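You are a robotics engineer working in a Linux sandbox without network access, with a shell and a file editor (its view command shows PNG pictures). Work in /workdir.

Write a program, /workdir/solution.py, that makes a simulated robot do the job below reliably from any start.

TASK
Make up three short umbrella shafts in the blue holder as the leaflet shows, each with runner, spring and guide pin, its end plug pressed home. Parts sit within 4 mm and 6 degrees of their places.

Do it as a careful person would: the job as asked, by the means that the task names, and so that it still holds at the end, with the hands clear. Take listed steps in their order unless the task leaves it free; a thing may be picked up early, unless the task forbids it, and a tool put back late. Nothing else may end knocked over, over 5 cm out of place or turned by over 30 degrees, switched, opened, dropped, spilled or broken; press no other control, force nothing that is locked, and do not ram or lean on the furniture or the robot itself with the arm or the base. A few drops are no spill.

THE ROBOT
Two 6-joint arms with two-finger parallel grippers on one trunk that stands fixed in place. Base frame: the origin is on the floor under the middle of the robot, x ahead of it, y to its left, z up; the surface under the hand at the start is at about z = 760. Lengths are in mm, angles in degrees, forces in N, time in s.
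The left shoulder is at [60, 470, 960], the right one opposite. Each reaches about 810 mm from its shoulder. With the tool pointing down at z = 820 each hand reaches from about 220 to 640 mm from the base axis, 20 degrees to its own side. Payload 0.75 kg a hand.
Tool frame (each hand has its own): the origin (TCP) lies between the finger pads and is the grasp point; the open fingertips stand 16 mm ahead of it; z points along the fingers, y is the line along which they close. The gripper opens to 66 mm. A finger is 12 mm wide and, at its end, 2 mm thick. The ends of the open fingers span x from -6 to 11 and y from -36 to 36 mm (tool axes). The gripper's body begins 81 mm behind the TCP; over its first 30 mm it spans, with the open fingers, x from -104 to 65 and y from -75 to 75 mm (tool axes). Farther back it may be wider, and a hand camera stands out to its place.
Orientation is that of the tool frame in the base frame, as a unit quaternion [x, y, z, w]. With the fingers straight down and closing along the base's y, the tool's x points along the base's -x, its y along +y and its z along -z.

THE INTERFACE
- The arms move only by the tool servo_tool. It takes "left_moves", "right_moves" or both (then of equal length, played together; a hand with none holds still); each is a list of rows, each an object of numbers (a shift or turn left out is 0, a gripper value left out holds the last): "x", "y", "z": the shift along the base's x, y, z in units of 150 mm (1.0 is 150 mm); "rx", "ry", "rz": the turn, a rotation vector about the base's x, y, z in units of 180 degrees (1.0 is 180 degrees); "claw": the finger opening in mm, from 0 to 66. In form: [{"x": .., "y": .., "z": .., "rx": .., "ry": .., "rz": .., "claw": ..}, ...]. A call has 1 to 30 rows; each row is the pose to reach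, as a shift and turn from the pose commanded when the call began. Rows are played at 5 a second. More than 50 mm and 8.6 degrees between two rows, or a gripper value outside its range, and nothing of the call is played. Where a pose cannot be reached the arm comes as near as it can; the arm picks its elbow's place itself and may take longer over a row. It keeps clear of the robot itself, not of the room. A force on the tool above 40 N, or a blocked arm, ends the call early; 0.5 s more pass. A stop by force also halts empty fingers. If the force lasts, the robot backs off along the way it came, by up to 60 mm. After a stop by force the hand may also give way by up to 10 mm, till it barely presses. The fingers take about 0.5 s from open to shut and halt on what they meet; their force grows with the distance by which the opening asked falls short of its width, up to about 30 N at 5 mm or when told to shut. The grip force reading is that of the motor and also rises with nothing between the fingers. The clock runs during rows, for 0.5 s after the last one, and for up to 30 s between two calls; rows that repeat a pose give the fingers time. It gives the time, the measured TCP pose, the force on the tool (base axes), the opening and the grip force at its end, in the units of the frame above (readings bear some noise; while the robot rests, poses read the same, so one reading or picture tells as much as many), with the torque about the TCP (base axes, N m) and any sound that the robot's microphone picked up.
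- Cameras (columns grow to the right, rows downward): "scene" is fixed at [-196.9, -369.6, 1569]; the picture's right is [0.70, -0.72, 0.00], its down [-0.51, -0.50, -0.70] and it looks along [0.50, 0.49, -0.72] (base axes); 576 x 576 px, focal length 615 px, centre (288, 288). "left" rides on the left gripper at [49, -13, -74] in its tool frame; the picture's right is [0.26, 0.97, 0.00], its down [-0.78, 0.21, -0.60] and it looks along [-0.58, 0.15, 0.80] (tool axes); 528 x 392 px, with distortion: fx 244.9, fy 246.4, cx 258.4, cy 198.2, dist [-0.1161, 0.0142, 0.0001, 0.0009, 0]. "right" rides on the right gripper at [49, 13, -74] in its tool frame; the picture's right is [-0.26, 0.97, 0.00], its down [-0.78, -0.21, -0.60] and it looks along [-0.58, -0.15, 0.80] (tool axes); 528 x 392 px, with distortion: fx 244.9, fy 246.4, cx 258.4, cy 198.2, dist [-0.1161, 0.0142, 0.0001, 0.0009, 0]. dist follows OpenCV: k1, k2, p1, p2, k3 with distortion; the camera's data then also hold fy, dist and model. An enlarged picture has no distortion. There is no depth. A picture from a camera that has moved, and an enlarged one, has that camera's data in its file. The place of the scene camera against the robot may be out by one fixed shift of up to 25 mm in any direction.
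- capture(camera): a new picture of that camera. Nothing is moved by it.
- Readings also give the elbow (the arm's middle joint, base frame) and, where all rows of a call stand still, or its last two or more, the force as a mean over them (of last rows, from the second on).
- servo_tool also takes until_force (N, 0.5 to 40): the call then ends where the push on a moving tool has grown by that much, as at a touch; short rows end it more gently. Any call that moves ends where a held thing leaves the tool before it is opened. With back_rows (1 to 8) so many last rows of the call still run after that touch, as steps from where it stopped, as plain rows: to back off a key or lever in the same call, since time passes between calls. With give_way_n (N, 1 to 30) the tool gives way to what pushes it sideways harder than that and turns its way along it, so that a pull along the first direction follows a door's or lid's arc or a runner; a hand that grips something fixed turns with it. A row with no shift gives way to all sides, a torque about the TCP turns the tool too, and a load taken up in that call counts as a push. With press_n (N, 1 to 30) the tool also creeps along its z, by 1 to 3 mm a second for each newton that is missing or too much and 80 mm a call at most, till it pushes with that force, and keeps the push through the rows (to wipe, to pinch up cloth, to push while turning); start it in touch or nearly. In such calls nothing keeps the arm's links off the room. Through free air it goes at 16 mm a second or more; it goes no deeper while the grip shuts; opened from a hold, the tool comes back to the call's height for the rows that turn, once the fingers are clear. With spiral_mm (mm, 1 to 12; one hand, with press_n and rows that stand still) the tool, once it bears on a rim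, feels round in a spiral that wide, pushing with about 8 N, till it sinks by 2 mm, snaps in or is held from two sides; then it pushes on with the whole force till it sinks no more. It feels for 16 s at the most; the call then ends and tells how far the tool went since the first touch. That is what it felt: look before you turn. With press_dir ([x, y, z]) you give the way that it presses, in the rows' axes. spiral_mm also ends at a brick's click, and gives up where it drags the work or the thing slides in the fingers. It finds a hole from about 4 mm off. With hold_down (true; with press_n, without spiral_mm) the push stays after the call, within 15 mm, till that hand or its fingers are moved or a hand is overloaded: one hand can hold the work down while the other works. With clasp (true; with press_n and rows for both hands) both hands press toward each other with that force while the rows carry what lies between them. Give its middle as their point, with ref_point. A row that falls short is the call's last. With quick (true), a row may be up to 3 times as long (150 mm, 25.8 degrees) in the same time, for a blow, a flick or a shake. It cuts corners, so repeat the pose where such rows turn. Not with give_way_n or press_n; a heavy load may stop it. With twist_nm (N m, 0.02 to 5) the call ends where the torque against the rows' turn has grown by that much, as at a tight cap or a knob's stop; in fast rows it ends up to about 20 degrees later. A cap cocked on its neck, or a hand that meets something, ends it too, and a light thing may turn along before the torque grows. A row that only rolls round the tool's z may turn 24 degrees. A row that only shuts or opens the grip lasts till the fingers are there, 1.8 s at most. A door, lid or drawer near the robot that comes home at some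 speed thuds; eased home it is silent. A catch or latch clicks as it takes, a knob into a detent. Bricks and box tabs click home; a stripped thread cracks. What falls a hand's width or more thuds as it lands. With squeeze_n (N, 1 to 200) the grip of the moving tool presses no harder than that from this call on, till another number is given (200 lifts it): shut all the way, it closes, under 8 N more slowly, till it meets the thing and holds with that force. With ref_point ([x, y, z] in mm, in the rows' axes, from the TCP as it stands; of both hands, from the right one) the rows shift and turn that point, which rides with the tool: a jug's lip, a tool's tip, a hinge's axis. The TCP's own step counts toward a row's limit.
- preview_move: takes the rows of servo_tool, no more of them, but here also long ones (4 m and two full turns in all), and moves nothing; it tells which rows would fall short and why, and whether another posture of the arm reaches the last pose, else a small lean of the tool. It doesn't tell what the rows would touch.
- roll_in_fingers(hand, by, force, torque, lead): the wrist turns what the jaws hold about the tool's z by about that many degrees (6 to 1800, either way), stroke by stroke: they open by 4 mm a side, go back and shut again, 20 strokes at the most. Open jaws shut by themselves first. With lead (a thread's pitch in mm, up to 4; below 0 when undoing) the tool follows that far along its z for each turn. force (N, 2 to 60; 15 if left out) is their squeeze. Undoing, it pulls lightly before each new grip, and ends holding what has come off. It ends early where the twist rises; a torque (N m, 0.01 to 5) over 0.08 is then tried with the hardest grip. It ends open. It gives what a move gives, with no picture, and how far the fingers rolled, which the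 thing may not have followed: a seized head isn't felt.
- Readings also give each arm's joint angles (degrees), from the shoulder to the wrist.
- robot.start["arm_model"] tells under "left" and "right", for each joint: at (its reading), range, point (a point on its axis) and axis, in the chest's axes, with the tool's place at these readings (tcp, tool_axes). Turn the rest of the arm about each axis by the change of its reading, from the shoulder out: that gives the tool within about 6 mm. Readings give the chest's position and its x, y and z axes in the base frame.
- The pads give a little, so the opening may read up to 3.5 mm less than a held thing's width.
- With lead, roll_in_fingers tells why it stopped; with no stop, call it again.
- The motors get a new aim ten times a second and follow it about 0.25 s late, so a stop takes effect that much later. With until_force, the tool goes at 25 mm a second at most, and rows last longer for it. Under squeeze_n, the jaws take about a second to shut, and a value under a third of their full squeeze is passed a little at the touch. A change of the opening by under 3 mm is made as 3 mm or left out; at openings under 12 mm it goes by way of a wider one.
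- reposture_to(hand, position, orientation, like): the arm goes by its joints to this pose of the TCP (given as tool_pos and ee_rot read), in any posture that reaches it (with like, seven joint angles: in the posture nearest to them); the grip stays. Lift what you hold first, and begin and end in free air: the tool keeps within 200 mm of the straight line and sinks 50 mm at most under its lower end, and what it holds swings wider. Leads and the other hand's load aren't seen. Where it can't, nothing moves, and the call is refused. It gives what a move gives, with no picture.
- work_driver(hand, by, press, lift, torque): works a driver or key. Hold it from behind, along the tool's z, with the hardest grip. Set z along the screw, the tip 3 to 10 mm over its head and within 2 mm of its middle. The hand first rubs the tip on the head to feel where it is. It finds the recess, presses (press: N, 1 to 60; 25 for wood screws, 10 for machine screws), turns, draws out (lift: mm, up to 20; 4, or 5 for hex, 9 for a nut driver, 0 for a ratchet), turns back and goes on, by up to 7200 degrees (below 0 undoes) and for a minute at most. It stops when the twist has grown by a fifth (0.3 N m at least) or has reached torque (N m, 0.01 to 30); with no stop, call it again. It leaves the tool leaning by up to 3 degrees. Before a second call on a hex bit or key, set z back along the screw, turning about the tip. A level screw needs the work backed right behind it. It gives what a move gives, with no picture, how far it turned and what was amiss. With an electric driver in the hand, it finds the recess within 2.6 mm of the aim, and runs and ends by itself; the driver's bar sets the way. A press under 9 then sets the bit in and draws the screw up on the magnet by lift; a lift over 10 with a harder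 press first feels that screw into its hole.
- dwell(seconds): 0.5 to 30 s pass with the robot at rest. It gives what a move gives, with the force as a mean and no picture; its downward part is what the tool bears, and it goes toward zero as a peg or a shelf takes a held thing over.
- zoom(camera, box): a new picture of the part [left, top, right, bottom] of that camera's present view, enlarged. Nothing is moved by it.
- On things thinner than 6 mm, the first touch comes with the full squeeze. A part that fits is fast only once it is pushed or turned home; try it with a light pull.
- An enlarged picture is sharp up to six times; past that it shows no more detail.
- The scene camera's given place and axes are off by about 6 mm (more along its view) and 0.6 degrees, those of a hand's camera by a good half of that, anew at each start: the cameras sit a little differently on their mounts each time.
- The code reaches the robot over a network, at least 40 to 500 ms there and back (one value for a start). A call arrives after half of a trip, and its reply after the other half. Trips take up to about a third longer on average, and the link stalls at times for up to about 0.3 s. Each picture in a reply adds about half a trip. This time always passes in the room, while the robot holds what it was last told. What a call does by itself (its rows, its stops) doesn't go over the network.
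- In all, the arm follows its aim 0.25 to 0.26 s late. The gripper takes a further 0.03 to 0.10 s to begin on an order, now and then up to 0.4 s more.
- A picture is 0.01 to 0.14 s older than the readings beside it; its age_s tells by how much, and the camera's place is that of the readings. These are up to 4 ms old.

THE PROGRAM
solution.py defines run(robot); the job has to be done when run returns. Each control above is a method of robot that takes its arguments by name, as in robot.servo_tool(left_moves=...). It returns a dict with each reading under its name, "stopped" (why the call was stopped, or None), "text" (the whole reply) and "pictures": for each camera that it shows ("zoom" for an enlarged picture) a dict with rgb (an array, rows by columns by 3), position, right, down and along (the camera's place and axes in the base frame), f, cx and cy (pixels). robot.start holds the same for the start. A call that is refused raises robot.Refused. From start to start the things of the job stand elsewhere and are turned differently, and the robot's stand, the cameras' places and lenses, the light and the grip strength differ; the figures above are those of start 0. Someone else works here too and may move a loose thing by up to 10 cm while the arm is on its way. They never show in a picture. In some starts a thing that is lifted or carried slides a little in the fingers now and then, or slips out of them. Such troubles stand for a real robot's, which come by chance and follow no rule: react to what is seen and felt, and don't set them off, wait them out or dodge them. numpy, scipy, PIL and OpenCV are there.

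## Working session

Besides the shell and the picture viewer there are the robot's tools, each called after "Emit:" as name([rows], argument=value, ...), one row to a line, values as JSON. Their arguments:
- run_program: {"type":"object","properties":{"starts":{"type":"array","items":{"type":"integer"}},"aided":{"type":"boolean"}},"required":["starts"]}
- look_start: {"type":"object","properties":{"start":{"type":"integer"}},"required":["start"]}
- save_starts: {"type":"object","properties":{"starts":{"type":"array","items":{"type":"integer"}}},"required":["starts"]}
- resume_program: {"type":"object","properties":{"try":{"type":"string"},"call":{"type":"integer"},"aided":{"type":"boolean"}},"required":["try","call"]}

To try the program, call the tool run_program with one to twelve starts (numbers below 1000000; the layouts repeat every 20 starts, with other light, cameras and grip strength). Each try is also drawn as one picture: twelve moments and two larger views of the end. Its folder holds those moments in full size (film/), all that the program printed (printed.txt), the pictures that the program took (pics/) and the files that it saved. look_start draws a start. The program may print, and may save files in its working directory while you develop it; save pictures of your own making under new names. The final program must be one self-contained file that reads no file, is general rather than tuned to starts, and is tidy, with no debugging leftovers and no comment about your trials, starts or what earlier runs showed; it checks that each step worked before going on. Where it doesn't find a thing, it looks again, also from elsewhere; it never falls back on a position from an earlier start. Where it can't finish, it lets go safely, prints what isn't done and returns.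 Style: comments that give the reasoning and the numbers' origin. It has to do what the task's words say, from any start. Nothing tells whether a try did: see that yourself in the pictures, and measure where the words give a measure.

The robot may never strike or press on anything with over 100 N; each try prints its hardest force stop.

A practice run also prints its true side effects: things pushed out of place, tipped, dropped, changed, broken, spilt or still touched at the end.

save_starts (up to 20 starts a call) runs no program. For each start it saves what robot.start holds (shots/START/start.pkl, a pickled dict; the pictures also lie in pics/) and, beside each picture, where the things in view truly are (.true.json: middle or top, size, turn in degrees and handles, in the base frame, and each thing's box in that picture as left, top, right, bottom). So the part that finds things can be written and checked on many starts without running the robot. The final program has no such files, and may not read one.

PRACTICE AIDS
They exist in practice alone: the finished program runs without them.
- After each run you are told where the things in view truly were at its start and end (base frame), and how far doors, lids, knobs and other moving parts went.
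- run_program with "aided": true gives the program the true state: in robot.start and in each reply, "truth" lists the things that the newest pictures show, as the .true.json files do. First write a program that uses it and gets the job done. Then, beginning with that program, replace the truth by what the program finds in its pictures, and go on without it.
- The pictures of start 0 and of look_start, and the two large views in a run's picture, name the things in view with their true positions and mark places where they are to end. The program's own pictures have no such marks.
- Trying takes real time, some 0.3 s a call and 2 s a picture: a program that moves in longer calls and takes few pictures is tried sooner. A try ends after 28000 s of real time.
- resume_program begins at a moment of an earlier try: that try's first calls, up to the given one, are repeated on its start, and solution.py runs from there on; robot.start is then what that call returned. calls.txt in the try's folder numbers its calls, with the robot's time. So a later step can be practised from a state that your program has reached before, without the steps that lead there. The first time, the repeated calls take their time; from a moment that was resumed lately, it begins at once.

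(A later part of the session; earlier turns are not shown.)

```bash
kill -- -$(cat /tmp/bash_jobs.1000/9af7ed3b47c5/pid); cd /workdir/dev; cat src/30_view* src/32_shapes* src/33_parts* src/35_fit*
```

```text
# ---------------------------------------------------------------- pictures

def camera_pose(picture):
    axes = np.array([picture["right"], picture["down"], picture["along"]]).T
    return pose(Rotation.from_matrix(axes).as_matrix(), picture["position"])


def lens_pixels(lens, X):
    """Where camera-frame points fall in a hand camera's plain (distorted) picture."""
    v = X[..., :2] / np.maximum(X[..., 2:], 1)
    r2 = np.minimum(np.sum(v * v, -1, keepdims=True), 4)
    v = v * (1 + lens["dist"][0] * r2 + lens["dist"][1] * r2 * r2)
    return v * [lens["f"], lens["fy"]] + [lens["cx"], lens["cy"]]


def sample(image, u):
    flat = u.reshape(-1, u.shape[-2], 2).astype(np.float32)
    parts = [cv2.remap(image, flat[i:i + 30000], None, cv2.INTER_LINEAR, borderMode=cv2.BORDER_REPLICATE)
             for i in range(0, len(flat), 30000)]
    return np.concatenate(parts).reshape(u.shape[:-1] + image.shape[2:])


BLUE, DARK, BLACK, PALE = range(4)


def colour_classes(rgb):
    """How much (0 to 1) each pixel looks like each class. The bench and the racks
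    are warm, the holder is cold, and all parts are neutral; black parts also shine."""
    r, g, b = np.moveaxis(rgb, -1, 0)
    warmth = (r - b) / (r + b + 30)
    light = rgb.max(-1)
    neutral = ramp(warmth, 0.2, 0.1) * ramp(warmth, -0.3, -0.18)
    return np.stack([ramp(warmth, -0.1, -0.25),
                     ramp(light, 110, 60) * ramp(np.abs(warmth), 0.45, 0.3),
                     np.maximum(neutral, ramp(light, 48, 30)),
                     neutral * ramp(light, 35, 65)], -1).astype(np.float32)


class View:
    """An enlarged (hence undistorted) picture of these points by an arm's camera."""

    def __init__(self, arm, points=None):
        self.arm, self.q, self.opening = arm, arm.q, arm.opening
        self.place()
        size = np.array(arm.lens["rgb"].shape[1::-1], float)
        u = np.clip([0 * size, size] if points is None else lens_pixels(arm.lens, apply(inv(self.T), points)), 0, size)
        half = size / 2 * np.clip((np.ptp(u, axis=0) / size).max(), 1 / 6, 1)
        middle = np.clip((u.min(0) + u.max(0)) / 2, half, size - half)
        box = np.r_[middle - half, middle + half].round(1).tolist()
        self.load(arm.robot.zoom(camera=arm.side, box=box)["pictures"]["zoom"])
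        LOGVIEW(self)  # DEV

    def place(self):
        """Takes the camera's pose from the arm's present calibration."""
        self.tool = self.arm.chain.tool(self.q)
        self.T = self.tool @ self.arm.camera

    def load(self, picture):
        self.picture = picture  # DEV
        self.f, self.centre = picture["f"], np.array([picture["cx"], picture["cy"]]) - 0.5
        self.size = np.array(picture["rgb"].shape[1::-1])
        self.rgb = cv2.GaussianBlur(picture["rgb"].astype(np.float32), (0, 0), 0.8)
        self.tone = 16 * np.sqrt(self.rgb + 8)    # evens out contrast between dark and bright parts
        self.classes = colour_classes(self.rgb)

    def project(self, X):
        v = (X - self.T[:3, 3]) @ self.T[:3, :3]
        return v[..., :2] / np.maximum(v[..., 2:], 1) * self.f + self.centre

    def scale(self, point):
        """Pixels per mm at this point."""
        return self.f / max((point - self.T[:3, 3]) @ self.T[:3, 2], 1)

    def frames(self, X):
        u = self.project(X)
        return np.all((u > 3) & (u < self.size - 4), -1)

    def shows(self, X):
        """Which points are in the picture and not behind the hand's own fingers."""
        local = (X - self.tool[:3, 3]) @ self.tool[:3, :3]
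        return self.frames(X) & ~behind_fingers(local, self.arm.camera[:3, 3], self.opening)


# ------------------------------------------------------------------ shapes
# A shape's edges(eye) gives the edge points that an eye in its frame sees, with
# their tangents, their outward directions and the colour on their inner side.

def ring(centre, radius, colour, spacing=2.0):
    a = np.linspace(0, 2 * np.pi, max(10, int(2 * np.pi * radius / spacing)), endpoint=False)
    out = vec(np.cos(a), np.sin(a), 0)
    return centre + radius * out, np.cross(UP, out), out, np.full(len(a), colour)


def stroke(a, b, outward, colour, spacing=2.0):
    n = max(2, int(norm(b - a) / spacing))
    X = a + (b - a) * (np.arange(n)[:, None] + 0.5) / n
    return X, np.tile(unit(b - a), (n, 1)), np.tile(outward, (n, 1)), np.full(n, colour)


def through_cylinder(X, eye, radius, low, high):
    """Which sight lines from X to the eye cross a cylinder round the z axis."""
    d = eye - X + 1e-9
    a, b = np.sum(d[..., :2] ** 2, -1), np.sum(X[..., :2] * d[..., :2], -1)
    root = np.sqrt(np.maximum(b * b - a * (np.sum(X[..., :2] ** 2, -1) - radius ** 2), 0))
    z0, z1 = (low - X[..., 2]) / d[..., 2], (high - X[..., 2]) / d[..., 2]
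    return (np.maximum(np.maximum((-b - root) / a, np.minimum(z0, z1)), 0)
            < np.minimum(np.minimum((root - b) / a, np.maximum(z0, z1)), 1))


class Shape:
    """A union of convex solids of one colour, known by its outline."""

    def __init__(self, name, colour, solids, spacing=4.0):
        self.name, self.colour, self.solids, self.spacing = name, colour, solids, spacing
        self.skin = np.concatenate([solid.skin(spacing) for solid in solids])
        self.length = self.skin[:, 2].max()
        self.corners = vec(*grid(*zip(self.skin.min(0), self.skin.max(0))))

    def away(self, X):
        return np.min([solid.heights(X).max(-1) for solid in self.solids], 0)

    def edges(self, eye):
        X, tangent, outward = (np.concatenate(a) for a in zip(*(solid.outline(eye, self.spacing / 4)
                                                                for solid in self.solids)))
        # Only where the shape stands against something else is there contrast to rely on.
        beyond = eye + 3 * (X + 0.6 * outward - eye)
        free = ~np.any([solid.crossed(beyond, eye) for solid in self.solids], 0)
        return X[free], tangent[free], outward[free], np.full(free.sum(), self.colour)


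SOCKETS = vec(0, [-70, 0, 70], 0)
PLATE_TOP, SOCKET_TOP = 8.0, 36.0


class Holder(Shape):
    """The blue holder: a bevelled 52 x 210 x 8 plate, four screws and three steel sockets."""
    marks = np.vstack([vec(*grid([-27, 27], np.linspace(-106, 106, 5), [4])), SOCKETS + SOCKET_TOP * UP])

    def edges(self, eye):
        low = [ring(vec(x, y, 8.35), 3.94, DARK) for x in (-18, 18) for y in (-97, 97)]
        for s in (-1, 1):    # the plate's outline is its foot on the near sides, its top on the far ones
            x, z = (25.75, 0.8) if s * eye[0] > 26 else (25.95, 7.2)
            low.append(stroke(vec(s * x, -102, z), vec(s * x, 102, z), vec(s, 0, 0), BLUE, 4))
            y, z = (104.95, 0.8) if s * eye[1] > 105 else (105.1, 7.2)
            low.append(stroke(vec(-23, s * y, z), vec(23, s * y, z), vec(0, s, 0), BLUE, 3))
        low = [np.concatenate(a) for a in zip(*low)]
        seen = ~np.any([through_cylinder(low[0] - s, eye - s, 15, 0, SOCKET_TOP) for s in SOCKETS], 0)
        rims = [ring(s + 35.62 * UP, 13.91, PALE) for s in SOCKETS]
        bores = [ring(s + 34.22 * UP, 7.17, DARK) for s in SOCKETS]
        return [np.concatenate(a) for a in zip([a[seen] for a in low], *rims, *bores)]


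HOLDER = Holder("holder", BLUE, [box([-26, 26], [-105, 105], [0, PLATE_TOP])]
                + [Solid(lathe((14, PLATE_TOP), (14, SOCKET_TOP)).corners + s) for s in SOCKETS])


# The parts, measured in enlarged pictures; z runs from the end that goes down.
SHAFT = Shape("shaft", BLACK, [lathe((5.9, 0), (6.95, 1.5), (6.95, 150), sides=8),
                               lathe((8.5, 33), (10.45, 36), (10.45, 46))])
RUNNER = Shape("runner", BLACK, [lathe((11, 0), (11, 6), (10.1, 9)), lathe((10.1, 9), (10.1, 20.3)),
                                 lathe((10.1, 20.3), (13.9, 23.7), (13.9, 32))])
SPRING = Shape("spring", BLACK, [lathe((4.3, 0), (4.3, 128))])
COIL_PITCH = 3.45
PIN = Shape("guide pin", PALE, [lathe((1, 0), (2.52, 6), (2.52, 45)), lathe((4.53, 45), (4.53, 52))])
PLUG = Shape("end plug", PALE, [lathe((4.1, 0), (4.78, 1.9), (4.78, 8.7)), lathe((9.05, 8.7), (9.05, 20), (7.25, 22))])

# The leaflet's stand, from its near foot corner: a board leaning back by 30 degrees.
LEAFLET = Shape("leaflet", PALE, [prism([0, 0, 155, 175], [0, 440], [0, 4, 272, 0])], 14)


def rest(rail):
    """A wooden rest for three parts lying along y, with rails at y = +-rail."""
    return Shape("rest", None, [box([-52, 52], [-rail - 12, rail + 12], [0, 4])]
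                 + [box([-52, 52], [y - 4, y + 4], [4, 22]) for y in (-rail, rail)])


RACKS = {SHAFT: rest(62), SPRING: rest(45), PIN: Shape("block", None, [box([-65, 65], [-17, 17], [0, 24])])}
PLUG_BLOCK = Shape("block", None, [box([-65, 65], [-17, 17], [0, 16])])


# ------------------------------------------------------------ edge fitting

def coil_picture(view, T):
    """A picture in which a spring lying roughly as T looks solid: along its axis,
    the difference between the lightest and the darkest of each turn."""
    X = apply(T, vec(0, 0, np.arange(0, SPRING.length, COIL_PITCH)))
    turns = np.diff(view.project(X), axis=0) * view.frames(X)[1:, None]
    half = np.rint(0.65 * turns[norm(turns).argmax()]).astype(int)
    size = np.abs(half).max()
    stroke = cv2.line(np.zeros((2 * size + 1,) * 2, np.uint8), (size - half).tolist(), (size + half).tolist(), 1)
    ripple = cv2.morphologyEx(view.tone, cv2.MORPH_CLOSE, stroke) - cv2.morphologyEx(view.tone, cv2.MORPH_OPEN, stroke)
    return 90 * ripple / (ripple + 40), np.dstack([ramp(ripple.max(-1), 8, 25)] * 4)


def edge_profiles(shape, T, view, reach, others):
    """Looks across each visible edge of a shape at T, `reach` mm to both sides.

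    Returns how each edge point would move (in search steps) as T is nudged, how
    much the picture looks like that edge at each step, and a step's length in pixels.
    """
    eye = view.T[:3, 3]
    X, tangent, outward, colour = shape.edges(apply(inv(T), [eye])[0])
    X, tangent, outward = apply(T, X), tangent @ T[:3, :3].T, outward @ T[:3, :3].T
    keep = view.shows(X)
    for other in others:
        keep &= ~other.hides(X, eye)
    if keep.sum() < 5:
        return np.zeros((0, 6)), np.zeros((0, 2 * STEPS + 1)), np.zeros(0)
    X, tangent, outward, colour = X[keep], tangent[keep], outward[keep], colour[keep]
    u = view.project(X)
    along = unit(view.project(X + 0.01 * tangent) - u)
    across = along[:, ::-1] * [-1, 1]
    across *= np.sign(np.sum(across * (view.project(X + 0.01 * outward) - u), 1) + 1e-12)[:, None]
    pull = np.stack([np.sum((view.project(X + 0.01 * e) - u) * across, 1) / 0.01 for e in np.eye(3)], 1)
    step = np.maximum(reach * norm(pull), 3) / STEPS
    line = u[:, None] + np.arange(-STEPS, STEPS + 1)[:, None] * (across * step[:, None])[:, None]
    half = (across * np.maximum(step, 1.1)[:, None])[:, None]
    tone, classes = coil_picture(view, T) if shape is SPRING else (view.tone, view.classes)
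    change = sum(sample(tone, line + k * along[:, None] + half)
                 - sample(tone, line + k * along[:, None] - half) for k in (-2, 0, 2)) / 3
    contrast = np.maximum(norm(change) - 4, 0)    # 4 is the cameras' grain
    inner, outer = (sample(classes, line + k * half)[np.arange(len(X)), :, colour] for k in (-2, 2))
    # The shape's colour must be on the inside, and is better not on the outside too.
    fits = cv2.dilate(inner * (1 - 0.5 * outer), np.ones((1, 5), np.uint8))
    score = contrast / (contrast + 14) * (0.15 + 0.85 * fits)
    view.drawn = (u, across, step, score)  # DEV
    return np.c_[pull, np.cross(X - T[:3, 3], pull)] / step[:, None], score, step


STEPS = 12


def fit_shape(shape, T, spread, views, others=(), reaches=(4, 2, 1, 0.6)):
    """Fits a shape's pose to its edges in these views, starting from T.

    `spread` is the expected error of T (mm and radians, as in nudged). Returns the
    pose, its information matrix and the share of visible edge points that agree.
    """
    start, spread = T, np.asarray(spread, float)
    prior = np.diag(spread ** -2.0)
    for reach in reaches:
        profiles = [edge_profiles(shape, T, view, reach, others) for view in views]
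        if sum(len(profile[0]) for profile in profiles) < 12:
            return start, prior, 0.0
        J, score, step = map(np.concatenate, zip(*profiles))
        rows, offset, x = np.arange(len(J)), gap(T, start), np.zeros(6)
        if reach > 1.5:
            # Far out, the nearest edge is often a wrong one: try many poses and keep the best.
            cover = np.linalg.inv(prior + J.T @ J / len(J) / (0.4 * STEPS) ** 2)
            for width in (2.0, 1.2, 0.7):
                trials = x + RNG.standard_normal((500, 6)) @ np.linalg.cholesky(cover).T * width / 2
                soft = cv2.GaussianBlur(np.pad(score, ((0, 0), (1, 1))), (13, 1), width)
                soft[:, [0, -1]] = 0
                at = np.clip(np.rint(trials @ J.T).astype(int) + STEPS + 1, 0, 2 * STEPS + 2)
                merit = soft[rows, at].mean(1) - 0.002 * np.sum(((offset + trials) / spread) ** 2, 1)
                x = trials[np.argsort(-merit)[:6]].mean(0)
        left, mid, right = score[:, :-2], score[:, 1:-1], score[:, 2:]
        peak = np.where((mid >= left) & (mid > right), mid, 0)
        where = np.arange(1 - STEPS, STEPS) + np.clip(
            0.5 * (left - right) / np.minimum(left - 2 * mid + right, -1e-9), -0.5, 0.5)
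        noise = np.maximum(0.6 / step, 0.7)    # in steps
        for _ in range(6):
            miss = where - (J @ x)[:, None]
            pick = np.argmax(peak / (1 + (miss / (4 * noise[:, None])) ** 2), 1)
            miss, strength = miss[rows, pick], ramp(peak[rows, pick], 0.08, 0.45)
            weight = strength / (1 + (miss / noise) ** 2) / noise ** 2
            # Neighbouring points share their errors, so each counts for a fifth.
            info = J.T @ (J * weight[:, None]) / 5
            x = x + np.linalg.solve(info + prior, J.T @ (weight * miss) / 5 - prior @ (offset + x))
        T = nudged(T, x)
    return T, info + prior, float(np.mean(strength * (np.abs(miss) < 2 * noise)))
```

```bash
cd /workdir/dev; cat src/40_plan* src/45_calib* src/55_grasp*
```

```text
# ---------------------------------------------------------------- planning
FAR = 40.0         # clearances are not told apart beyond this
TRAVEL_ROOM = 14   # kept on free moves: the arm strays by up to half of it


class Thing:
    """A shape at a pose on the bench."""

    def __init__(self, shape, T):
        self.shape, self.T = shape, T

    def skin(self):
        return apply(self.T, self.shape.skin)

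    def at(self, z):
        """The point so far along its axis."""
        return self.T[:3, 3] + z * self.T[:3, 2]

    @property
    def middle(self):
        return self.at(self.shape.length / 2)

    def away(self, X):
        """Roughly how far these points are outside it."""
        return self.shape.away((X - self.T[:3, 3]) @ self.T[:3, :3])

    def hides(self, X, eye):
        R, p = self.T[:3, :3], self.T[:3, 3]
        return np.any([solid.crossed((X - p) @ R, (eye - p) @ R) for solid in self.shape.solids], 0)


def distances(solid, T, cloud, floor=True):
    """For each pose T of a solid, its distance from a cloud of points and from the bench top."""
    nearest = np.full(len(T), FAR)
    if floor:
        nearest = np.minimum(nearest, apply(T, solid.corners)[..., 2].min(1))
    middle = apply(T, [solid.middle])[:, 0]
    apart = np.sum(middle ** 2, 1)[:, None] - 2 * middle @ cloud.T + np.sum(cloud ** 2, 1)
    i, j = np.nonzero(apart < (solid.radius + FAR) ** 2)
    local = np.einsum("nk,nkl->nl", cloud[j] - T[i, :3, 3], T[i, :3, :3])
    np.minimum.at(nearest, i, solid.heights(local).max(1).astype(float))
    return nearest


def between(a, b):
    """Postures on the joint-space line from a to b, about 12 mm of hand travel apart."""
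    return np.linspace(a, b, int(norm((b - a) * JOINT_LEVER) / 12) + 2)


class Worker(Arm):
    """An arm that knows what is on the bench and finds its own ways and viewpoints."""

    def __init__(self, robot, side, things):
        super().__init__(robot, side)
        self.things = things

    def bodies(self, q, opening=None):
        """The arm's solids, each with its pose at these readings."""
        forearm, T = self.chain.links(q)
        hand = PALM + fingers(round(self.opening if opening is None else opening))
        return [(FOREARM_BODY, forearm)] + [(solid, T) for solid in hand]

    def skin(self):
        return np.concatenate([apply(T, solid.skin(20)) for solid, T in self.bodies(self.q)])

    def hides(self, X, eye):
        return np.any([solid.crossed((X - T[:3, 3]) @ T[:3, :3], (eye - T[:3, 3]) @ T[:3, :3])
                       for solid, T in self.bodies(self.q)], 0)

    def cloud(self, *ignored):
        return np.concatenate([t.skin() for t in self.things if t is not self.held and t not in ignored])

    def room(self, q, cloud, opening=None, floor=True):
        """Clearance of the arm, and of what it holds, in each of these postures."""
        bodies = self.bodies(q, opening)
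        if self.held:
            bodies += [(solid, self.chain.tool(q) @ self.hold) for solid in self.held.shape.solids]
        return np.min([distances(solid, T, cloud, floor) for solid, T in bodies], 0)

    def close_room(self, q, opening, *ignored):
        """Clearance in close work, where the fingers may come nearer to things than the rest of the arm."""
        cloud, bodies = self.cloud(*ignored), self.bodies(q, opening)
        rooms = [distances(solid, T, cloud) - (5 if k < len(bodies) - 2 else 0) for k, (solid, T) in enumerate(bodies)]
        # A fingertip is thin enough to pass between the cloud's points.
        tips = apply(bodies[-1][1], np.vstack([(FINGER[:4] + [0, opening / 2, 0]) * [1, s, 1] for s in (-1, 1)]))
        return np.min(rooms + [t.away(tips).min(1) for t in self.things if t is not self.held and t not in ignored], 0)

    def meets_other(self, q, opening=None):
        return self.room(q, self.other.skin(), opening, floor=False) < 28

    def route(self, goal, opening=None, around_other=True):
        """Postures that lead to the goal without touching anything, or None."""
        cloud, ends = self.cloud(), np.array([self.q, goal])
        at_ends = self.room(ends, cloud, opening) - 1

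        def free(a, b):
            q = between(a, b)
            # Close to a cramped end there cannot be more room than that end has.
            need = np.minimum(np.min(at_ends + 0.1 * norm((q[:, None] - ends) * JOINT_LEVER), 1), TRAVEL_ROOM)
            return all(np.all(self.room(q[part], cloud, opening) >= need[part])
                       and not (around_other and self.meets_other(q[part], opening).any())
                       for part in (slice(1, None, 5), slice(1, None)))

        if free(*ends):
            return [goal]
        # Detours: both ends raised and drawn back toward the shoulder, or one posture in between.
        T = self.chain.tool(ends)
        back = unit((self.chain.base[:3, 3] - T[:, :3, 3]) * [1, 1, 0])
        ways = [self.chain.joints(shifted(T, back * b + UP * np.maximum(z - T[:, 2, 3:], 0)))
                for z in (120, 180, 240, 300) for b in (0, 60, 120)]
        middle = self.chain.tool(ends[0] + (goal - ends[0]) * RNG.uniform(0.1, 0.9, (80, 6)))
        ways += list(self.chain.joints(shifted(middle, RNG.normal([-40, 0, 70], 70, (80, 3))))[:, None])
        ways = [np.vstack([self.q, way, goal]) for way in ways if joint_room(way).min() > 0]
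        for way in sorted(ways, key=lambda w: norm(np.diff(w, axis=0) * JOINT_LEVER).sum()):
            if all(free(a, b) for a, b in zip(way, way[1:])):
                return list(way[1:])
        return None

    def go(self, goals, claw=None):
        """Goes to the first of these postures that it finds a way to, and tells which."""
        for index, goal in enumerate(goals[:6]):
            way = self.route(goal, claw)
            if way:
                if not self.sweep(*way, claw=claw):
                    raise Trouble(f"the {self.side} arm was stopped on its way")
                return index
        raise Trouble(f"no free way for the {self.side} arm")

    def park(self):
        """Draws back to its own side, high and near the shoulder."""
        self.go(np.radians([[self.sign * waist, -20, 105, 0, 70, 0] for waist in (15, 0, 30)]))

    def viewpoints(self, points, distance, elevation=(20, 88), count=4000, share=1.0, subject=()):
        """Reachable postures from which this share of the points is seen, and their eyes."""
        centre = (points.min(0) + points.max(0)) / 2
        ahead = centre - self.chain.base[:3, 3]
        R = facing(np.arctan2(ahead[1], ahead[0]) + RNG.uniform(-80, 80, count) * DEG,
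                   RNG.uniform(elevation[0], elevation[1] + 25, count) * DEG, RNG.normal(0, 35, count) * DEG)
        # The band of the picture that lies above the fingertips.
        sight = unit(vec(RNG.uniform(-0.4, -0.05, count), RNG.uniform(-0.3, 0.3, count), 1))
        local = self.camera[:3, 3] + sight * RNG.uniform(*distance, (count, 1))
        T = pose(R, centre - (R @ local[..., None])[..., 0])
        q, eye = self.chain.joints(T), (T @ self.camera)[:, :3, 3]
        rise = np.degrees(np.arcsin(unit(eye - centre)[:, 2]))
        keep = (joint_room(q) > 2 * DEG) & (rise > elevation[0]) & (rise < elevation[1])
        q, T, eye = q[keep], T[keep], eye[keep]
        u = lens_pixels(self.lens, apply(inv(T @ self.camera), points))
        seen = np.all((u > 12) & (u < np.array(self.lens["rgb"].shape[1::-1]) - 12), -1)
        seen &= ~behind_fingers(apply(inv(T), points), self.camera[:3, 3], self.opening)
        keep = seen.mean(1) >= share
        q, eye, seen = q[keep], eye[keep], seen[keep]
        for thing in self.things + [self.other]:
            if thing not in subject and thing is not self.held:
                seen &= ~thing.hides(points, eye[:, None])
        keep = seen.mean(1) >= share
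        return q[keep], eye[keep]

    def go_best(self, q, cost, room=TRAVEL_ROOM):
        """Goes to the cheapest of these postures that has room."""
        q, cloud = q[np.argsort(cost)], self.cloud()
        for first in range(0, len(q), 30):
            batch = q[first:first + 30]
            batch = batch[(self.room(batch, cloud) > room) & ~self.meets_other(batch)]
            if len(batch):
                return self.go(batch)
        raise Trouble(f"no room for the {self.side} hand's camera")

    def travel(self, q):
        return norm((q - self.q) * JOINT_LEVER)


# ------------------------------------------------------------- calibration
# The bench frame is the holder's. The joint readings are off by degrees, but
# steadily so: a few looks at the holder from different postures measure that.

def find_plate(view):
    """The best match to a blue 52 x 210 rectangle near the bench top: its score and pose."""
    patch = vec(np.arange(-90, 91, 2.0)[:, None], np.arange(-130, 131, 2.0), 0)
    matches = []
    for height in np.arange(-36, 37, 12):
        X = vec(np.arange(-220, 221, 2.0)[:, None], np.arange(-330, 331, 2.0), height)
        top = X + PLATE_TOP * UP
        blue = sample(view.classes[..., BLUE].copy(), view.project(top)) * view.frames(top)
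        for yaw in np.arange(-20, 21, 2) * DEG:
            outside = (np.abs(patch @ turn(2, yaw))[..., :2] - [26, 105]).max(-1)
            plate, border = outside < 0, (outside > 3) & (outside < 16)
            score = cv2.filter2D(blue, -1, plate / plate.sum() - border / border.sum(),
                                 borderType=cv2.BORDER_CONSTANT)
            matches.append((score.max(), pose(turn(2, yaw), X.reshape(-1, 3)[score.argmax()])))
    return max(matches, key=lambda match: match[0])


def sight_holder(arm, view, T):
    """Fits the holder, roughly at T, and adds the result to the arm's calibration."""
    # Its distance is the least certain, so the fit starts from three.
    sight = unit(T[:3, 3] - view.T[:3, 3])
    T, info, share = max((fit_shape(HOLDER, shifted(T, sight * d), [7, 7, 10, 4 * DEG, 4 * DEG, 2 * DEG], [view],
                                    reaches=(8, 6, 3, 2, 1, 0.6)) for d in (-10, 0, 10)), key=lambda fit: fit[2])
    LOG(kind='holder', view=view.id, T=T, info=info, share=share)  # DEV
    if share < 0.62:
        return False
    cover = np.linalg.inv(info) + np.diag([0.06] * 3 + [0.04 * DEG] * 3) ** 2    # plus the readings' noise
    arm.sightings.append((view.q, inv(view.T) @ T, np.linalg.cholesky(np.linalg.inv(cover)).T))
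    misfit = arm.calibrate()
    LOG(kind='calib', side=arm.side, misfit=misfit, errors=arm.chain.errors, shoulder=arm.shoulder)  # DEV
    if misfit.max() > 9:
        del arm.sightings[misfit.argmax()]
        arm.calibrate()
    return True


def find_holder(arm):
    """Looks about until the whole holder is in one picture."""
    places = itertools.cycle(vec([0, 60, 0, 0, -60], [30, 30, -130, 160, 0], 0))
    for _ in range(10):
        view = View(arm)
        score, T = find_plate(view)
        # A plate that runs on behind a finger could be taken for one a socket further along.
        if score > 0.5 and view.shows(apply(T, HOLDER.marks)).all() and sight_holder(arm, view, T):
            return
        marks = HOLDER.marks * [1.6, 1.25, 1] + (T[:3, 3] if score > 0.2 else next(places))
        q, _ = arm.viewpoints(marks, (280, 380), (55, 88), subject=arm.things)
        arm.go_best(q, arm.travel(q), room=FAR - 1)
    raise Trouble("the blue holder was not found")


def calibrate(arm):
    find_holder(arm)
    tried = [arm.q]
    for _ in range(16):
        if len(arm.sightings) >= 9:
            return
        # Until four sightings are in, the hand may be centimetres off, so it stays high.
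        sure = len(arm.sightings) >= 4
        distance, elevation = ((130, 280), (33, 88)) if sure else ((240, 320), (52, 88))
        q, eye = arm.viewpoints(HOLDER.marks * (1 if sure else 1.15), distance, elevation, count=8000,
                                subject=arm.things)
        # Choose the posture whose sighting would tell most about the errors.
        scale = np.hstack([np.tile(norm(eye)[:, None] / 1000, 3), np.full((len(q), 3), 0.1 * DEG)])
        seen = inv(arm.chain.tool(q) @ arm.camera)
        varied = [Chain(arm.shoulder, arm.chain.errors + e) for e in np.diag(Chain.SPREAD) * 1e-3]
        J = np.stack([gap(c.tool(q) @ nudged(arm.mount, c.seat) @ seen, np.eye(4)) / scale / 1e-3 for c in varied], 2)
        gain = np.linalg.slogdet(np.eye(6) + J @ np.linalg.inv(arm.knowledge) @ np.swapaxes(J, 1, 2))[1]
        fresh = ramp(norm(q[:, None] - np.array(tried)).min(1), 0, 50 * DEG)
        arm.go_best(q, arm.travel(q) / 400 - gain * fresh, room=25 if sure else FAR - 1)
        tried.append(arm.q)
        view = View(arm, HOLDER.marks * (1.1 if sure else 1.5))
        sight_holder(arm, view, np.eye(4) if sure else find_plate(view)[1])
    raise Trouble(f"the {arm.side} arm's sightings of the holder do not agree")


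# ------------------------------------------------------------------ grasps
# A hold is a part's pose in the tool frame. Its slant is the angle by which the
# hand dips while the part is upright, and leans while the part lies flat.
Grip = collections.namedtuple("Grip", "low high width slant depth")
# Where along a part the pads go, its width there, the best slant, and how far it is led onto or
# into its place before it is let go. Long parts are taken near their centre of mass.
GRIPS = {SHAFT: Grip(58, 74, 12.9, 35, 27), RUNNER: Grip(23.7, 32, 27.8, 50, 102),
         SPRING: Grip(58, 74, 8.6, 35, 54), PIN: Grip(45, 52, 9.1, 50, 43), PLUG: Grip(8.7, 20, 18.1, 45, 7)}
LIFT = 34.0      # straight up, which draws a pin 14 mm clear of its block
APPROACH = 18.0  # above its place, a part is handed over from free to close moves


def holds(shape, slant, point):
    """Holds with the middle of the part's grip at this point of the tool, and how firm each is (up to 1)."""
    grip = GRIPS[shape]
    H = pose(turn(1, -np.pi / 2 - slant), point) @ pose(np.eye(3), -(grip.low + grip.high) / 2 * UP)
    x, _, z = np.moveaxis(apply(H, vec(0, 0, np.linspace(grip.low, grip.high, 9))), -1, 0)
    back = 16.5 - z    # the pad widens from the fingertip as FINGER has it
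    within = np.min([back, 0.92 * (x + 1.8 + 0.43 * back), 0.95 * (8.7 + 0.32 * back - x)], 0)
    return H, ramp(within, 0.7, 3.5).mean(-1)


def cheapest(arm, paths, cost, opening, ignored, least, ample):
    """Adds to the cost of each path (tool poses) for tight joints and tight room; infinite where it fails."""
    q = arm.chain.joints(paths)
    slack = joint_room(q).min(1)
    # A nearly straight wrist shakes more.
    cost = cost + ramp(slack, 8 * DEG, 0) + 0.5 * ramp(q[..., 4].min(1), 55 * DEG, 20 * DEG)
    cost[(slack < 1.5 * DEG) | (np.abs(np.diff(q, axis=1)).max((1, 2)) > 1)] = np.inf
    total, order = np.full(len(cost), np.inf), np.argsort(cost)
    for batch in np.array_split(order, len(order) // 30 + 1):
        batch = batch[cost[batch] < total.min()]
        room = np.full(len(batch), FAR)
        for k in range(paths.shape[1]):
            batch, room = batch[room > least], room[room > least]
            if len(batch):
                room = np.minimum(room, arm.close_room(q[batch, k], opening, *ignored))
        total[batch] = np.where(room > least, cost[batch] + 2 * ramp(room, ample, least) ** 2, np.inf)
    return total


def placing(arm, part, hold, mouth, depth, ignored):
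    """The cost and the best upright pose, its lower end at the mouth, from which a part so held is led down."""
    P = pose(turn(2, np.arange(-180, 180, 4) * DEG), mouth)
    paths = shifted((P @ inv(hold))[:, None], vec(0, 0, np.linspace(-depth, APPROACH, 5)))
    cost = cheapest(arm, paths, np.zeros(len(P)), GRIPS[part.shape].width + 10, [part] + ignored, 3, 16)
    return cost.min(), P[cost.argmin()]


def reaching(arm, part, T, extra):
    """Costs of coming straight down to these tool poses, with the jaws so much wider than the part."""
    paths = shifted(T[:, None], vec(0, 0, [0, LIFT / 3, LIFT]))
    hand = np.vstack([FINGER] + [solid.corners for solid in PALM])
    return paths, np.where(apply(T, hand)[..., 2].min(1) > 0.5, extra, np.inf)


def grasping(arm, part, slants, slant_costs):
    """The cost, tool pose and opening of the best grasp with one of these slants."""
    n, grip = 12000, GRIPS[part.shape]
    pick = RNG.integers(len(slants), size=n)
    H, firm = holds(part.shape, slants[pick], vec(RNG.uniform(-2, 9, n), 0, RNG.uniform(7, 16, n)))
    if abs(part.T[2, 2]) > 0.7:
        about, awry = RNG.uniform(-np.pi, np.pi, n), 0
    else:    # the pads close nearly level, and on a shaft's flats
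        awry = RNG.normal(0, 0.2, n) * RNG.integers(2, size=n) * (0.3 if part.shape is SHAFT else 1)
        about = np.pi * RNG.integers(2, size=n) + awry
    ends = np.array([np.eye(4), end_for_end(SPRING)])[RNG.integers(2 if part.shape is SPRING else 1, size=n)]
    T = part.T @ ends @ pose(turn(2, about), np.zeros(3)) @ inv(H)
    paths, cost = reaching(arm, part, T, np.where(firm > 0.35, slant_costs[pick] + 3 * (1 - firm) + 2 * np.abs(awry), np.inf))
    options = []
    for spare, dear in ((10, 0), (6, 0.6)):
        total = cheapest(arm, paths, cost + dear, grip.width + spare, [part], 0.6, 4)
        best = total.argmin()
        options.append((total[best], T[best], H[best], grip.width + spare))
    return min(options, key=lambda option: option[0])


def direct_grasp(arm, part, mouth, ignored):
    """The best grasp with which this arm can also lead the part into the mouth."""
    grip, slants = GRIPS[part.shape], np.radians([15, 22, 28, 34, 40, 46, 54, 62, 70, 78])
    costs = np.array([placing(arm, part, H, mouth, grip.depth, ignored)[0] for H in holds(part.shape, slants, [4, 0, 11])[0]])
    costs += ((slants / DEG - grip.slant) / 20) ** 2
    able = np.isfinite(costs)
    return grasping(arm, part, slants[able], costs[able]) if able.any() else (np.inf,)
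```

```bash
cd /workdir/dev; cat src/50_chart* x2.py t7.py t8.py off.py devlog.py build.py ed.py
```

```text
# ----------------------------------------------------------- finding things
NEUTRAL, SOOTY, BRIGHT, WIRY, WOODEN = range(5)
# Each part's look in a chart, and the tilts (degrees from upright) in which it can come to rest.
LOOKS = {SHAFT: (SOOTY, [90]), RUNNER: (SOOTY, [0, 0, 84, 180]), PLUG: (BRIGHT, [0, 90, 90, 180]),
         PIN: (BRIGHT, [0, 90]), SPRING: (WIRY, [90])}


def chart_colours(view):
    """How much each pixel has each look, with brightness and hue judged against the bench's."""
    light, neutral = view.rgb.mean(-1), view.classes[..., BLACK]
    warm = 1 - np.maximum(neutral, view.classes[..., BLUE])
    bench = warm >= warm.mean()
    light = light / np.median(light[bench])
    r, g, b = np.moveaxis(cv2.GaussianBlur(view.rgb, (0, 0), 1.5), -1, 0)
    yellow = (g - b) / np.maximum(r - b + 3, 1)

    def soft(image):    # over about a third of a spring's pitch
        return cv2.GaussianBlur(image, (0, 0), 1.3 * view.f / view.T[2, 3])

    return np.dstack([neutral, neutral * ramp(light, 1.1, 0.85), neutral * ramp(light, 0.75, 1.0),
                      ramp(soft(np.abs(soft(view.tone) - view.tone).mean(-1)), 2, 6) * ramp(soft(neutral), 0, 0.3),
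                      warm * ramp(yellow - np.percentile(yellow[bench], 35), 0.06, 0.16)]).astype(np.float32)


class Chart:
    """Space above the bench in 2 mm cells, and how well all views agree that a cell is filled
    with something of each look. Glare moves from view to view and so drops out."""
    CELL, LOW, SIZE = 2.0, np.array([-230.0, -440, 1]), (200, 440, 33)

    def __init__(self, views, screens):
        """Screens are tall things, behind which a view tells nothing."""
        total = np.zeros(self.SIZE[::-1] + (6,), np.float32)
        for view in views:
            eye = view.T[:3, 3]
            u, v = (np.arange(2, n, 4.0) for n in view.size)
            rays = unit(vec(u - view.centre[0], v[:, None] - view.centre[1], view.f)) @ view.T[:3, :3].T
            ground = eye + rays * eye[2] / np.maximum(-rays[..., 2:], 0.1)
            clear = view.shows(ground) & (rays[..., 2] < -0.45)
            for screen in screens:
                clear &= ~screen.hides(ground, eye)
            clear = cv2.resize(cv2.erode(clear.astype(np.float32), None), tuple(view.size))[..., None]
            doubts = np.dstack([(1 - chart_colours(view)) ** 2 * clear, clear])
            K = np.array([[view.f, 0, view.centre[0]], [0, view.f, view.centre[1]], [0, 0, 1]]) @ view.T[:3, :3].T
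            for level in range(self.SIZE[2]):
                H = K @ np.c_[np.eye(3)[:, :2] * self.CELL, self.LOW + level * self.CELL * UP - eye]
                total[level] += cv2.warpPerspective(doubts, H, self.SIZE[:2], flags=cv2.INTER_LINEAR | cv2.WARP_INVERSE_MAP)
        doubt, count = total.T[:5], total.T[5]
        self.filled = np.where(count > 1.5, 1 - np.sqrt(doubt / np.maximum(count, 1)), -1)    # -1 is unseen

    def drop_wide_patches(self):
        """Whatever is neutral over 44 mm (the floor, the pile of umbrellas) is no part. Returns its cells."""
        disc = cv2.getStructuringElement(cv2.MORPH_ELLIPSE, (23, 23))
        wide = cv2.morphologyEx(np.ascontiguousarray(np.abs(self.filled[NEUTRAL]) > 0.4, np.uint8), cv2.MORPH_OPEN, disc)
        self.filled[:, wide > 0] = -1
        return wide

    def erase(self, thing, margin):
        """Empties the cells that a known thing accounts for."""
        corners = (apply(thing.T, thing.shape.corners) - self.LOW) / self.CELL
        low, high = (np.clip(c, 0, self.SIZE).astype(int) for c in (corners.min(0) - margin, corners.max(0) + margin + 1))
        cells = np.stack(grid(*map(np.arange, low, high)))
        self.filled[:, *cells[:, thing.away(self.LOW + cells.T * self.CELL) < margin]] = 0

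    def best_match(self, shape, look, tilts=None):
        """The score (up to 1) and pose at which a shape's inside is fullest and the shell around it
        emptiest: the best of many random poses, bred on. With no tilts it stands on the bench."""
        filled, (inside, shell) = self.filled[look], template(shape)
        cells = np.argwhere((filled > 0.6) & (cv2.blur(np.abs(filled), (21, 21)) < (0.65 if tilts else 0.9)))
        if not len(cells):
            return 0.0, np.eye(4)

        def read(T, X):
            at = np.rint((apply(T, X) - self.LOW) / self.CELL).astype(int)
            return filled[*np.clip(at, 0, np.array(self.SIZE) - 1).T].T * (at[..., 2] >= 0)

        def score(T):
            around = read(T, shell)
            afloat = ramp(apply(T, shape.corners)[..., 2].min(1), 22, 34)    # no rack is higher than 24
            return np.maximum(read(T, inside), 0).mean(1) - np.where(around < 0, 0.7, around).mean(1) - afloat

        n, middle = 5000, inside.mean(0)
        back, reach = pose(np.eye(3), -middle), norm(inside - middle).max()
        yaw = RNG.uniform(-1, 1, n) * (0.25 if shape is LEAFLET else np.pi)    # the leaflet faces the robot
        T = (pose(turn(2, yaw) @ turn(1, RNG.choice(tilts or [0], n) * DEG), self.LOW + RNG.choice(cells, n) * self.CELL)
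             @ pose(np.eye(3), middle - RNG.choice(inside, n)))
        free = np.array([1, 1, 1, 1 / reach, 1 / reach, 1 / reach])
        if not tilts:
            T[:, 2, 3], free[2:5] = middle[2], 0
        for width in np.geomspace(8, 0.6, 16):
            T = T[np.argsort(-score(T @ back))[:30]]
            changes = RNG.standard_normal((300, 6)) * (RNG.random((300, 6)) < 0.5) * free * width
            T = np.concatenate([T, np.repeat(T, 10, 0) @ nudged(np.eye(4), changes)])
        scores = score(T @ back)
        return scores.max(), T[scores.argmax()] @ back


@functools.cache
def template(shape):
    """Points inside a shape, and points in a shell around it."""
    if shape is LEAFLET:    # along the two sides of its foot that meet at the near corner
        s, depth = np.linspace(0, 1, 60), RNG.uniform(1, 7, 60)
        return [np.vstack([vec(d, 200 * s, 1), vec(120 * s, d, 1)]) for d in (depth, -depth)]
    X = RNG.uniform(shape.corners[0] - 7, shape.corners[-1] + 7, (60000, 3))
    X = X[(RNG.random(len(X)) < 0.3) | (X[:, 2] < 8) | (X[:, 2] > shape.length - 8)]    # the ends tell most
    away = shape.away(X)
    return X[away < -0.5][:120], X[(away > 2) & (away < 7)][:160]


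def levelled(T):
    """A part's pose, turned about its own axis till its y is level: a shaft lies flat side up."""
    axis = T[:3, 2]
    return pose(facing(np.arctan2(axis[1], axis[0]), -np.arcsin(axis[2].clip(-1, 1))), T[:3, 3])


def end_for_end(shape):
    return pose(turn(1, np.pi), shape.length * UP)


def fit_either_way(shape, T, views, others):
    """Fits a part that may also lie the other way round or farther along its axis.
    Gives the share of its edges that agree, and its pose."""
    def fitted(start):
        T, _, share = fit_shape(shape, levelled(start), [3, 3, 3] + [min(0.3, 8 / shape.length)] * 3, views, others)
        return share, levelled(T)

    first = fitted(T)
    ways = [first[1]] + ([] if shape is SPRING else [first[1] @ end_for_end(shape)])
    slides = (-12, -6, 0, 6, 12) if shape.length > 100 else (-4, 0, 4)
    return max([first] + [fitted(shifted(way, way[:3, 2] * s)) for way in ways for s in slides], key=lambda fit: fit[0])


def find_parts(chart, views, shape, count, others):
    """The parts of one kind that a chart and the edges in its views bear out best, at most `count`."""
    found, kept = [], chart.filled.copy()
    for _ in range(count + 2):
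        score, T = chart.best_match(shape, *LOOKS[shape])
        if score < 0.3:
            break
        chart.erase(Thing(shape, T), 4)
        share, T = fit_either_way(shape, T, [view for view in views if view.shows(T[None, :3, 3])[0]], others)
        part = Thing(shape, T)
        chart.erase(part, 5)
        part.merit = (float(score), share)  # DEV
        if share > (0.15 if shape is SPRING else 0.22) and all(norm(part.middle - p.middle) > 12 for _, p in found):
            found.append((2 * score + share, part))
    chart.filled = kept
    LOG(kind='found', name=shape.name, found=[(p.merit, p.T) for _, p in found])  # DEV
    return [part for _, part in sorted(found, key=lambda f: -f[0])[:count]]


def rack_under(parts):
    """The rack in which three like parts sit side by side, if they do."""
    middles = np.array([part.middle for part in parts])
    row = np.linalg.svd(middles - middles.mean(0))[2][0] if parts[0].shape is PIN else parts[0].T[:3, 1]
    return Thing(RACKS[parts[0].shape], pose(turn(2, np.arctan2(row[1], row[0])), middles.mean(0) * [1, 1, 0]))




def run(robot):
    LOG(kind='start', start={k: v for k, v in robot.start.items() if k != 'pictures'})
    things = [Thing(HOLDER, np.eye(4)), Thing(LEAFLET, pose(np.eye(3), [-45, 115, 0])),
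              Thing(Fixture([box([55, 400], [-600, 0], [0, 50]), box([-180, 40], [-400, 330], [0, 35]), box([-20, 50], [-290, -140], [0, 56])], 15), np.eye(4))]
    trunk = Thing(Fixture([box([-100, 110], [-200, 200], [0, 300])], 25), pose(np.eye(3), [-430, 0, 0])); things.append(trunk)
    L, R = Worker(robot, 'left', things), Worker(robot, 'right', things)
    L.other, R.other = R, L
    for a in (L, R): a.sweep(np.radians([a.sign * 15, -20, 105, 0, 70, 0]))
    calibrate(R); R.park(); trunk.T = shifted(trunk.T, R.chain.errors[:3])
    L.shoulder = L.shoulder + R.chain.errors[:3]; L.chain = Chain(L.shoulder)
    calibrate(L)
    a, b = L.chain.base[:3, 3], R.chain.base[:3, 3]
    Rz = turn(2, np.arctan2(-(a - b)[0], (a - b)[1])); W = pose(Rz, ((a + b) / 2) * [1, 1, 0] - Rz @ [60, 0, 760])
    LOG(kind='frame', W=W)
    for arm, tiles in ((L, [(-105, 230), (-110, 20)]), (R, [(30, 20), (-10, -190), (-105, -220)])):
        for x, y in tiles:
            pts = vec(*grid(x + np.linspace(-85, 85, 3), y + np.linspace(-120, 120, 4), [20])); dirs = []
            for k in range(3):
                q, eye = arm.viewpoints(pts, (250, 380), (46, 88), count=8000, share=.9, subject=things)
                d = unit(eye - pts.mean(0)); cost = arm.travel(q) / 1000 + norm(eye - pts.mean(0)) / 300
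                if dirs: cost = cost - 3 * np.minimum(norm(d[:, None] - np.array(dirs)).min(1), .55)
                cost += np.arccos(d[:, 2]) * (1 if dirs else 3)
                arm.go_best(q, cost, 25); v = View(arm, pts); dirs.append(unit(v.T[:3, 3] - pts.mean(0))); LOG(kind='tag', view=v.id, tag='survey')
        arm.park()
from off import *
for r in sys.argv[1:] or SURV:
    L=load(r); V=tagged(L,'survey'); t=time.time(); c=Chart(V,[]); tr=truth(L); last={}
    lib.LOG=lambda **k:last.update(k)
    s,T=c.best_match(LEAFLET,NEUTRAL); print(r,'leaflet %.2f'%s,T[:2,3].round(),'%.1f'%(np.arctan2(T[1,0],T[0,0])/DEG),end=' ')
    T,_,s=fit_shape(LEAFLET,T,[4,8,.1,.001,.001,.03],V,reaches=(10,6,3,1.5)); print('-> %.2f'%s,T[:2,3].round(),'%.1f'%(np.arctan2(T[1,0],T[0,0])/DEG),end=' ')
    things=[Thing(HOLDER,np.eye(4)),Thing(LEAFLET,T)]
    c.drop_wide_patches()
    for th in things: c.erase(th,1)
    s,T=c.best_match(PLUG_BLOCK,WOODEN); print('block %.2f'%s,T[:2,3].round()); off=None
    F=c.filled; mont([cv2.resize(np.dstack([F[k,...,z]*(F[k,...,z]>0)*255 for k in (SOOTY,BRIGHT)]+[(F[0,...,z]<0)*90]).astype(np.uint8),None,fx=2,fy=2,interpolation=0) for z in (0,4,25)],1)
    for shape in LOOKS:
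        P=find_parts(c,V,shape,3,things); print('  ',shape.name[-4:],end=':')
        for p in P: c.erase(p,5)
        D=np.array([min((p.middle-x for nm,x in tr if shape.name in nm and 'wood' not in nm),key=norm) for p in P])
        if off is None: off=np.median(D,0)
        print(' '.join('%d/%d'%(100*m[0],100*m[1]) for m,_ in last['found']),'e',norm(D-off).round().astype(int),end='')
        things+=P
        for m,T in last['found']:
            if not any(p.T is T for p in P) and 2*m[0]+m[1]>1.3: print('\nFALSE',r,shape.name,np.round(m,2),T[:3,3].round(),T[:3,2])
        if shape in RACKS: things.append(rack_under(P)); c.erase(things[-1],3)
    s,T=c.best_match(PLUG_BLOCK,WOODEN); print(' block %.2f'%s,T[:2,3].round(),'%.0fs'%(time.time()-t)); things.append(Thing(PLUG_BLOCK,T))
    pickle.dump([(th.shape.name,th.shape.corners,th.T) for th in things],open(f'/tmp/things_{r}.pkl','wb'))
from off import *
for r in sys.argv[1:]:
    th=offthings(r); th.append(Thing(Shape('pile',None,[box([60,400],[-600,-20],[0,45])],15),np.eye(4))); A=offarms(load(r),th); t=time.time(); out=r+' '+str(-(A[0].chain.base[:2,3]+A[1].chain.base[:2,3])//2+[60,0]); stand=[]
    for shape in GRIPS:
        out+='\n  %6s'%shape.name[-6:]
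        for p in [p for p in th if p.shape is shape and p not in stand]:
            out+=' |%4d,%4d'%tuple(p.middle[:2])
            for a in A:
                if abs(p.middle[1])>150 and a.sign*p.middle[1]>0: continue
                out+=' '+a.side[0].upper()
                for k in (0,2):
                    g=direct_grasp(a,p,SOCKETS[k]+UP*(36 if shape is SHAFT else 158),stand[k:k+1])
                    out+=' -' if not np.isfinite(g[0]) else ' %.1f@%d'%(g[0],round(np.arctan2(-g[2][2,2],-g[2][0,2])/DEG))
        if shape is SHAFT:
            stand=[p for p in th if p.shape is SHAFT]
            for p,s in zip(stand,SOCKETS): p.T=pose(np.eye(3),s+8*UP)
    print(out,'%.0fs'%(time.time()-t))
import subprocess,sys; subprocess.run([sys.executable,'/workdir/dev/build.py'],check=True)
import lib, pickle, glob, types, time, json
from lib import *
from PIL import Image
lib.LOG=lambda **k:None
np.set_printoptions(precision=2,suppress=True,linewidth=220)
def rundir(r): return glob.glob(f'/workdir/runs/{int(r):03d}_*')[0]
def load(r):
    out=[]
    with open(rundir(r)+'/log.pkl','rb') as f:
        while True:
            try: out.append(pickle.load(f))
            except EOFError: return out
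LENS={h:p for h,p in pickle.load(open('/workdir/shots/0/start.pkl','rb'))['pictures'].items()}
def mkview(e):
    v=View.__new__(View); v.arm=types.SimpleNamespace(camera=e['camera'],side=e['side'],lens=LENS[e['side']]); v.q=e['q']; v.opening=e['opening']; v.tool=e['tool']; v.T=e['T']; v.id=e['id']; v.e=e
    p=dict(e['picture']); p['rgb']=cv2.imdecode(np.frombuffer(p['rgb'],np.uint8),1); v.load(p); return v
def views(L): return [e for e in L if e['kind']=='view']
def canvas(v,k=1,gamma=1):
    im=v.picture['rgb']
    if gamma!=1: im=(255*(im/255.)**gamma).astype(np.uint8)
    im=cv2.resize(im,None,fx=k,fy=k,interpolation=cv2.INTER_CUBIC); cv2.putText(im,str(v.id),(4,16),0,.5,(255,255,0),1); return im
def dots(im,v,X,col=(0,255,0),r=0):
    k=im.shape[1]/v.size[0]
    for u in (v.project(np.asarray(X,float))+.5)*k-.5:
        if np.abs(u).max()<5000: cv2.circle(im,tuple(np.round(u).astype(int).tolist()),r,col,-1)
    return im
def outline(im,v,shape,T,col=(0,255,0),r=0):
    X=apply(T,shape.edges(apply(inv(T),[v.T[:3,3]])[0])[0]); return dots(im,v,X[v.shows(X)],col,r)
def mont(ims,n,name='/tmp/a.png'):
    h=max(i.shape[0] for i in ims);w=max(i.shape[1] for i in ims)
    M=np.zeros((h*((len(ims)+n-1)//n),w*min(n,len(ims)),3),np.uint8)
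    for k,i in enumerate(ims):
        if i.ndim==2: i=np.repeat(np.clip(i*255,0,255).astype(np.uint8)[...,None],3,2)
        M[k//n*h:k//n*h+i.shape[0],k%n*w:k%n*w+i.shape[1]]=i
    Image.fromarray(M).save(name)
def rundir(r):
    r=str(r).split('_'); return sorted(glob.glob(f'/workdir/runs/{int(r[0]):03d}_start'+(r[1] if len(r)>1 else '*')))[0]
def tagged(L,*tags):
    V={e['id']:e for e in views(L)}; return [mkview(V[e['view']]) for e in L if e['kind']=='tag' and e['tag'] in tags]
def small(im,k): return cv2.resize(im,None,fx=k,fy=k,interpolation=cv2.INTER_AREA)
def rect(v,T,ax,val,ur,vr,k,step=10,gamma=.6):
    """rectify on plane axis ax=val of frame T; u,v = the remaining axes"""
    o=[i for i in range(3) if i!=ax]
    us=np.arange(ur[0]*k,ur[1]*k,np.sign(ur[1]-ur[0]))/k; vs=np.arange(vr[0]*k,vr[1]*k,np.sign(vr[1]-vr[0]))/k
    X=np.zeros((len(vs),len(us),3)); X[...,ax]=val; X[...,o[0]]=us; X[...,o[1]]=vs[:,None]
    X=X@T[:3,:3].T+T[:3,3]
    im=sample(v.picture['rgb'].astype(np.float32),v.project(X))*v.frames(X)[...,None]; im=(255*(im/255)**gamma).astype(np.uint8).copy()
    for i,u in enumerate(us):
        if abs(u/step-round(u/step))<1e-6: im[::4,i]=(0,255,255) if u else (255,0,0); cv2.putText(im,'%g'%u,(i-8,12),0,.35,(255,255,0),1)
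    for i,u in enumerate(vs):
        if abs(u/step-round(u/step))<1e-6: im[i,::4]=(0,255,255) if u else (255,0,0); cv2.putText(im,'%g'%u,(0,i+3),0,.35,(255,255,0),1)
    return im
SURV=['14_20','14_21','14_22','7_3','14_24','14_25','14_26','14_27','14_28','14_30','14_31','7_12']
def truth(L):
    W=[e for e in L if e['kind']=='frame'][0]['W']; return [(t['name'] if 'name' in t else t,apply(W,[t['centre']])[0]) for t in L[0]['start']['truth']]
def offarms(L,things):
    A=[]
    for side in ('left','right'):
        a=Worker.__new__(Worker); c=[e for e in L if e['kind']=='calib' and e['side']==side][-1]; v=[e for e in views(L) if e['side']==side][-1]
        a.side=side; a.sign=1 if side=='right' else -1; a.chain=Chain(c['shoulder'],c['errors']); a.mount=v['mount']; a.lens=LENS[side]; a.things=things; a.held=a.hold=None; a.opening=66; a.q=np.radians([a.sign*15,-20,105,0,70,0]); A.append(a)
    A[0].other,A[1].other=A[::-1]; return A
SHAPES=[HOLDER,LEAFLET,SHAFT,RUNNER,SPRING,PIN,PLUG,PLUG_BLOCK]+list(RACKS.values())
def offthings(r): return [Thing([s for s in SHAPES if s.name==n and np.allclose(s.corners,c,atol=1.5)][0],T) for n,c,T in pickle.load(open(f'/tmp/things_{r}.pkl','rb'))]
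# DEV logging
import pickle as _pk, time as _tm
_LOGF = [None]; _NV = [0]
def LOG(**k):
    if _LOGF[0] is None: _LOGF[0] = open('log.pkl', 'wb')
    _pk.dump(k, _LOGF[0]); _LOGF[0].flush()
def LOGVIEW(v):
    v.id = _NV[0]; _NV[0] += 1; _NC[0] += 1
    p = dict(v.picture); p['rgb'] = cv2.imencode('.png', p['rgb'])[1].tobytes()
    LOG(kind='view', id=v.id, side=v.arm.side, q=v.q, opening=v.opening, tool=v.tool, T=v.T, picture=p, camera=v.arm.camera,
        other=(v.arm.other.T, v.arm.other.opening, v.arm.other.q), errors=v.arm.chain.errors, mount=v.arm.mount)


def LOGMOVE(a, start, path, steps, reply, touching):
    _NC[0] += 1
    for l in reply['text'].splitlines():
        if any(k in l for k in ('sound', 'hear', 'thud', 'click', 'left the')): print('SOUND', _NC[0], l)
    LOG(kind='move', side=a.side, start=start, path=path, rows=steps, q=a.q, reply=reply, aim=a.aim, lag=a.lag.copy(), touching=touching, T=a.T, want=a.chain.tool(path[-1]), claw=a.claw, hold=a.hold, call=_NC[0])
_NC = [0]


import glob,sys,re
# build.py final | dev [extra files]
files=sorted(glob.glob('/workdir/dev/src/*.py'))
parts=[open(f).read() for f in files]
lib=parts[0]+open('/workdir/dev/devlog.py').read()+''.join(parts[1:])
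open('/workdir/dev/lib.py','w').write(lib)
if len(sys.argv)>1:
    if sys.argv[1]=='final':
        s=''.join(l for l in ''.join(parts).splitlines(True) if '# DEV' not in l).rstrip()+'\n'
    else: s=lib+''.join(open(f).read() for f in sys.argv[2:])
    compile(s,'solution.py','exec'); open('/workdir/solution.py','w').write(s)
def sub(p,*pairs):
    p='/workdir/dev/'+p if '/' in p or p.startswith('x') or p.startswith('t') else __import__('glob').glob('/workdir/dev/src/'+p+'*')[0]
    s=open(p).read()
    for a,b in zip(pairs[::2],pairs[1::2]):
        assert s.count(a)==1,(p,s.count(a),a)
        s=s.replace(a,b)
    open(p,'w').write(s)
def cut(p,a,b,new):
    p=__import__('glob').glob('/workdir/dev/src/'+p+'*')[0]; s=open(p).read()
    assert s.count(a)==1,(p,s.count(a),a)
    i=s.index(a); j=s.index(b,i+1) if b else len(s)
    open(p,'w').write(s[:i]+new+s[j:])
```

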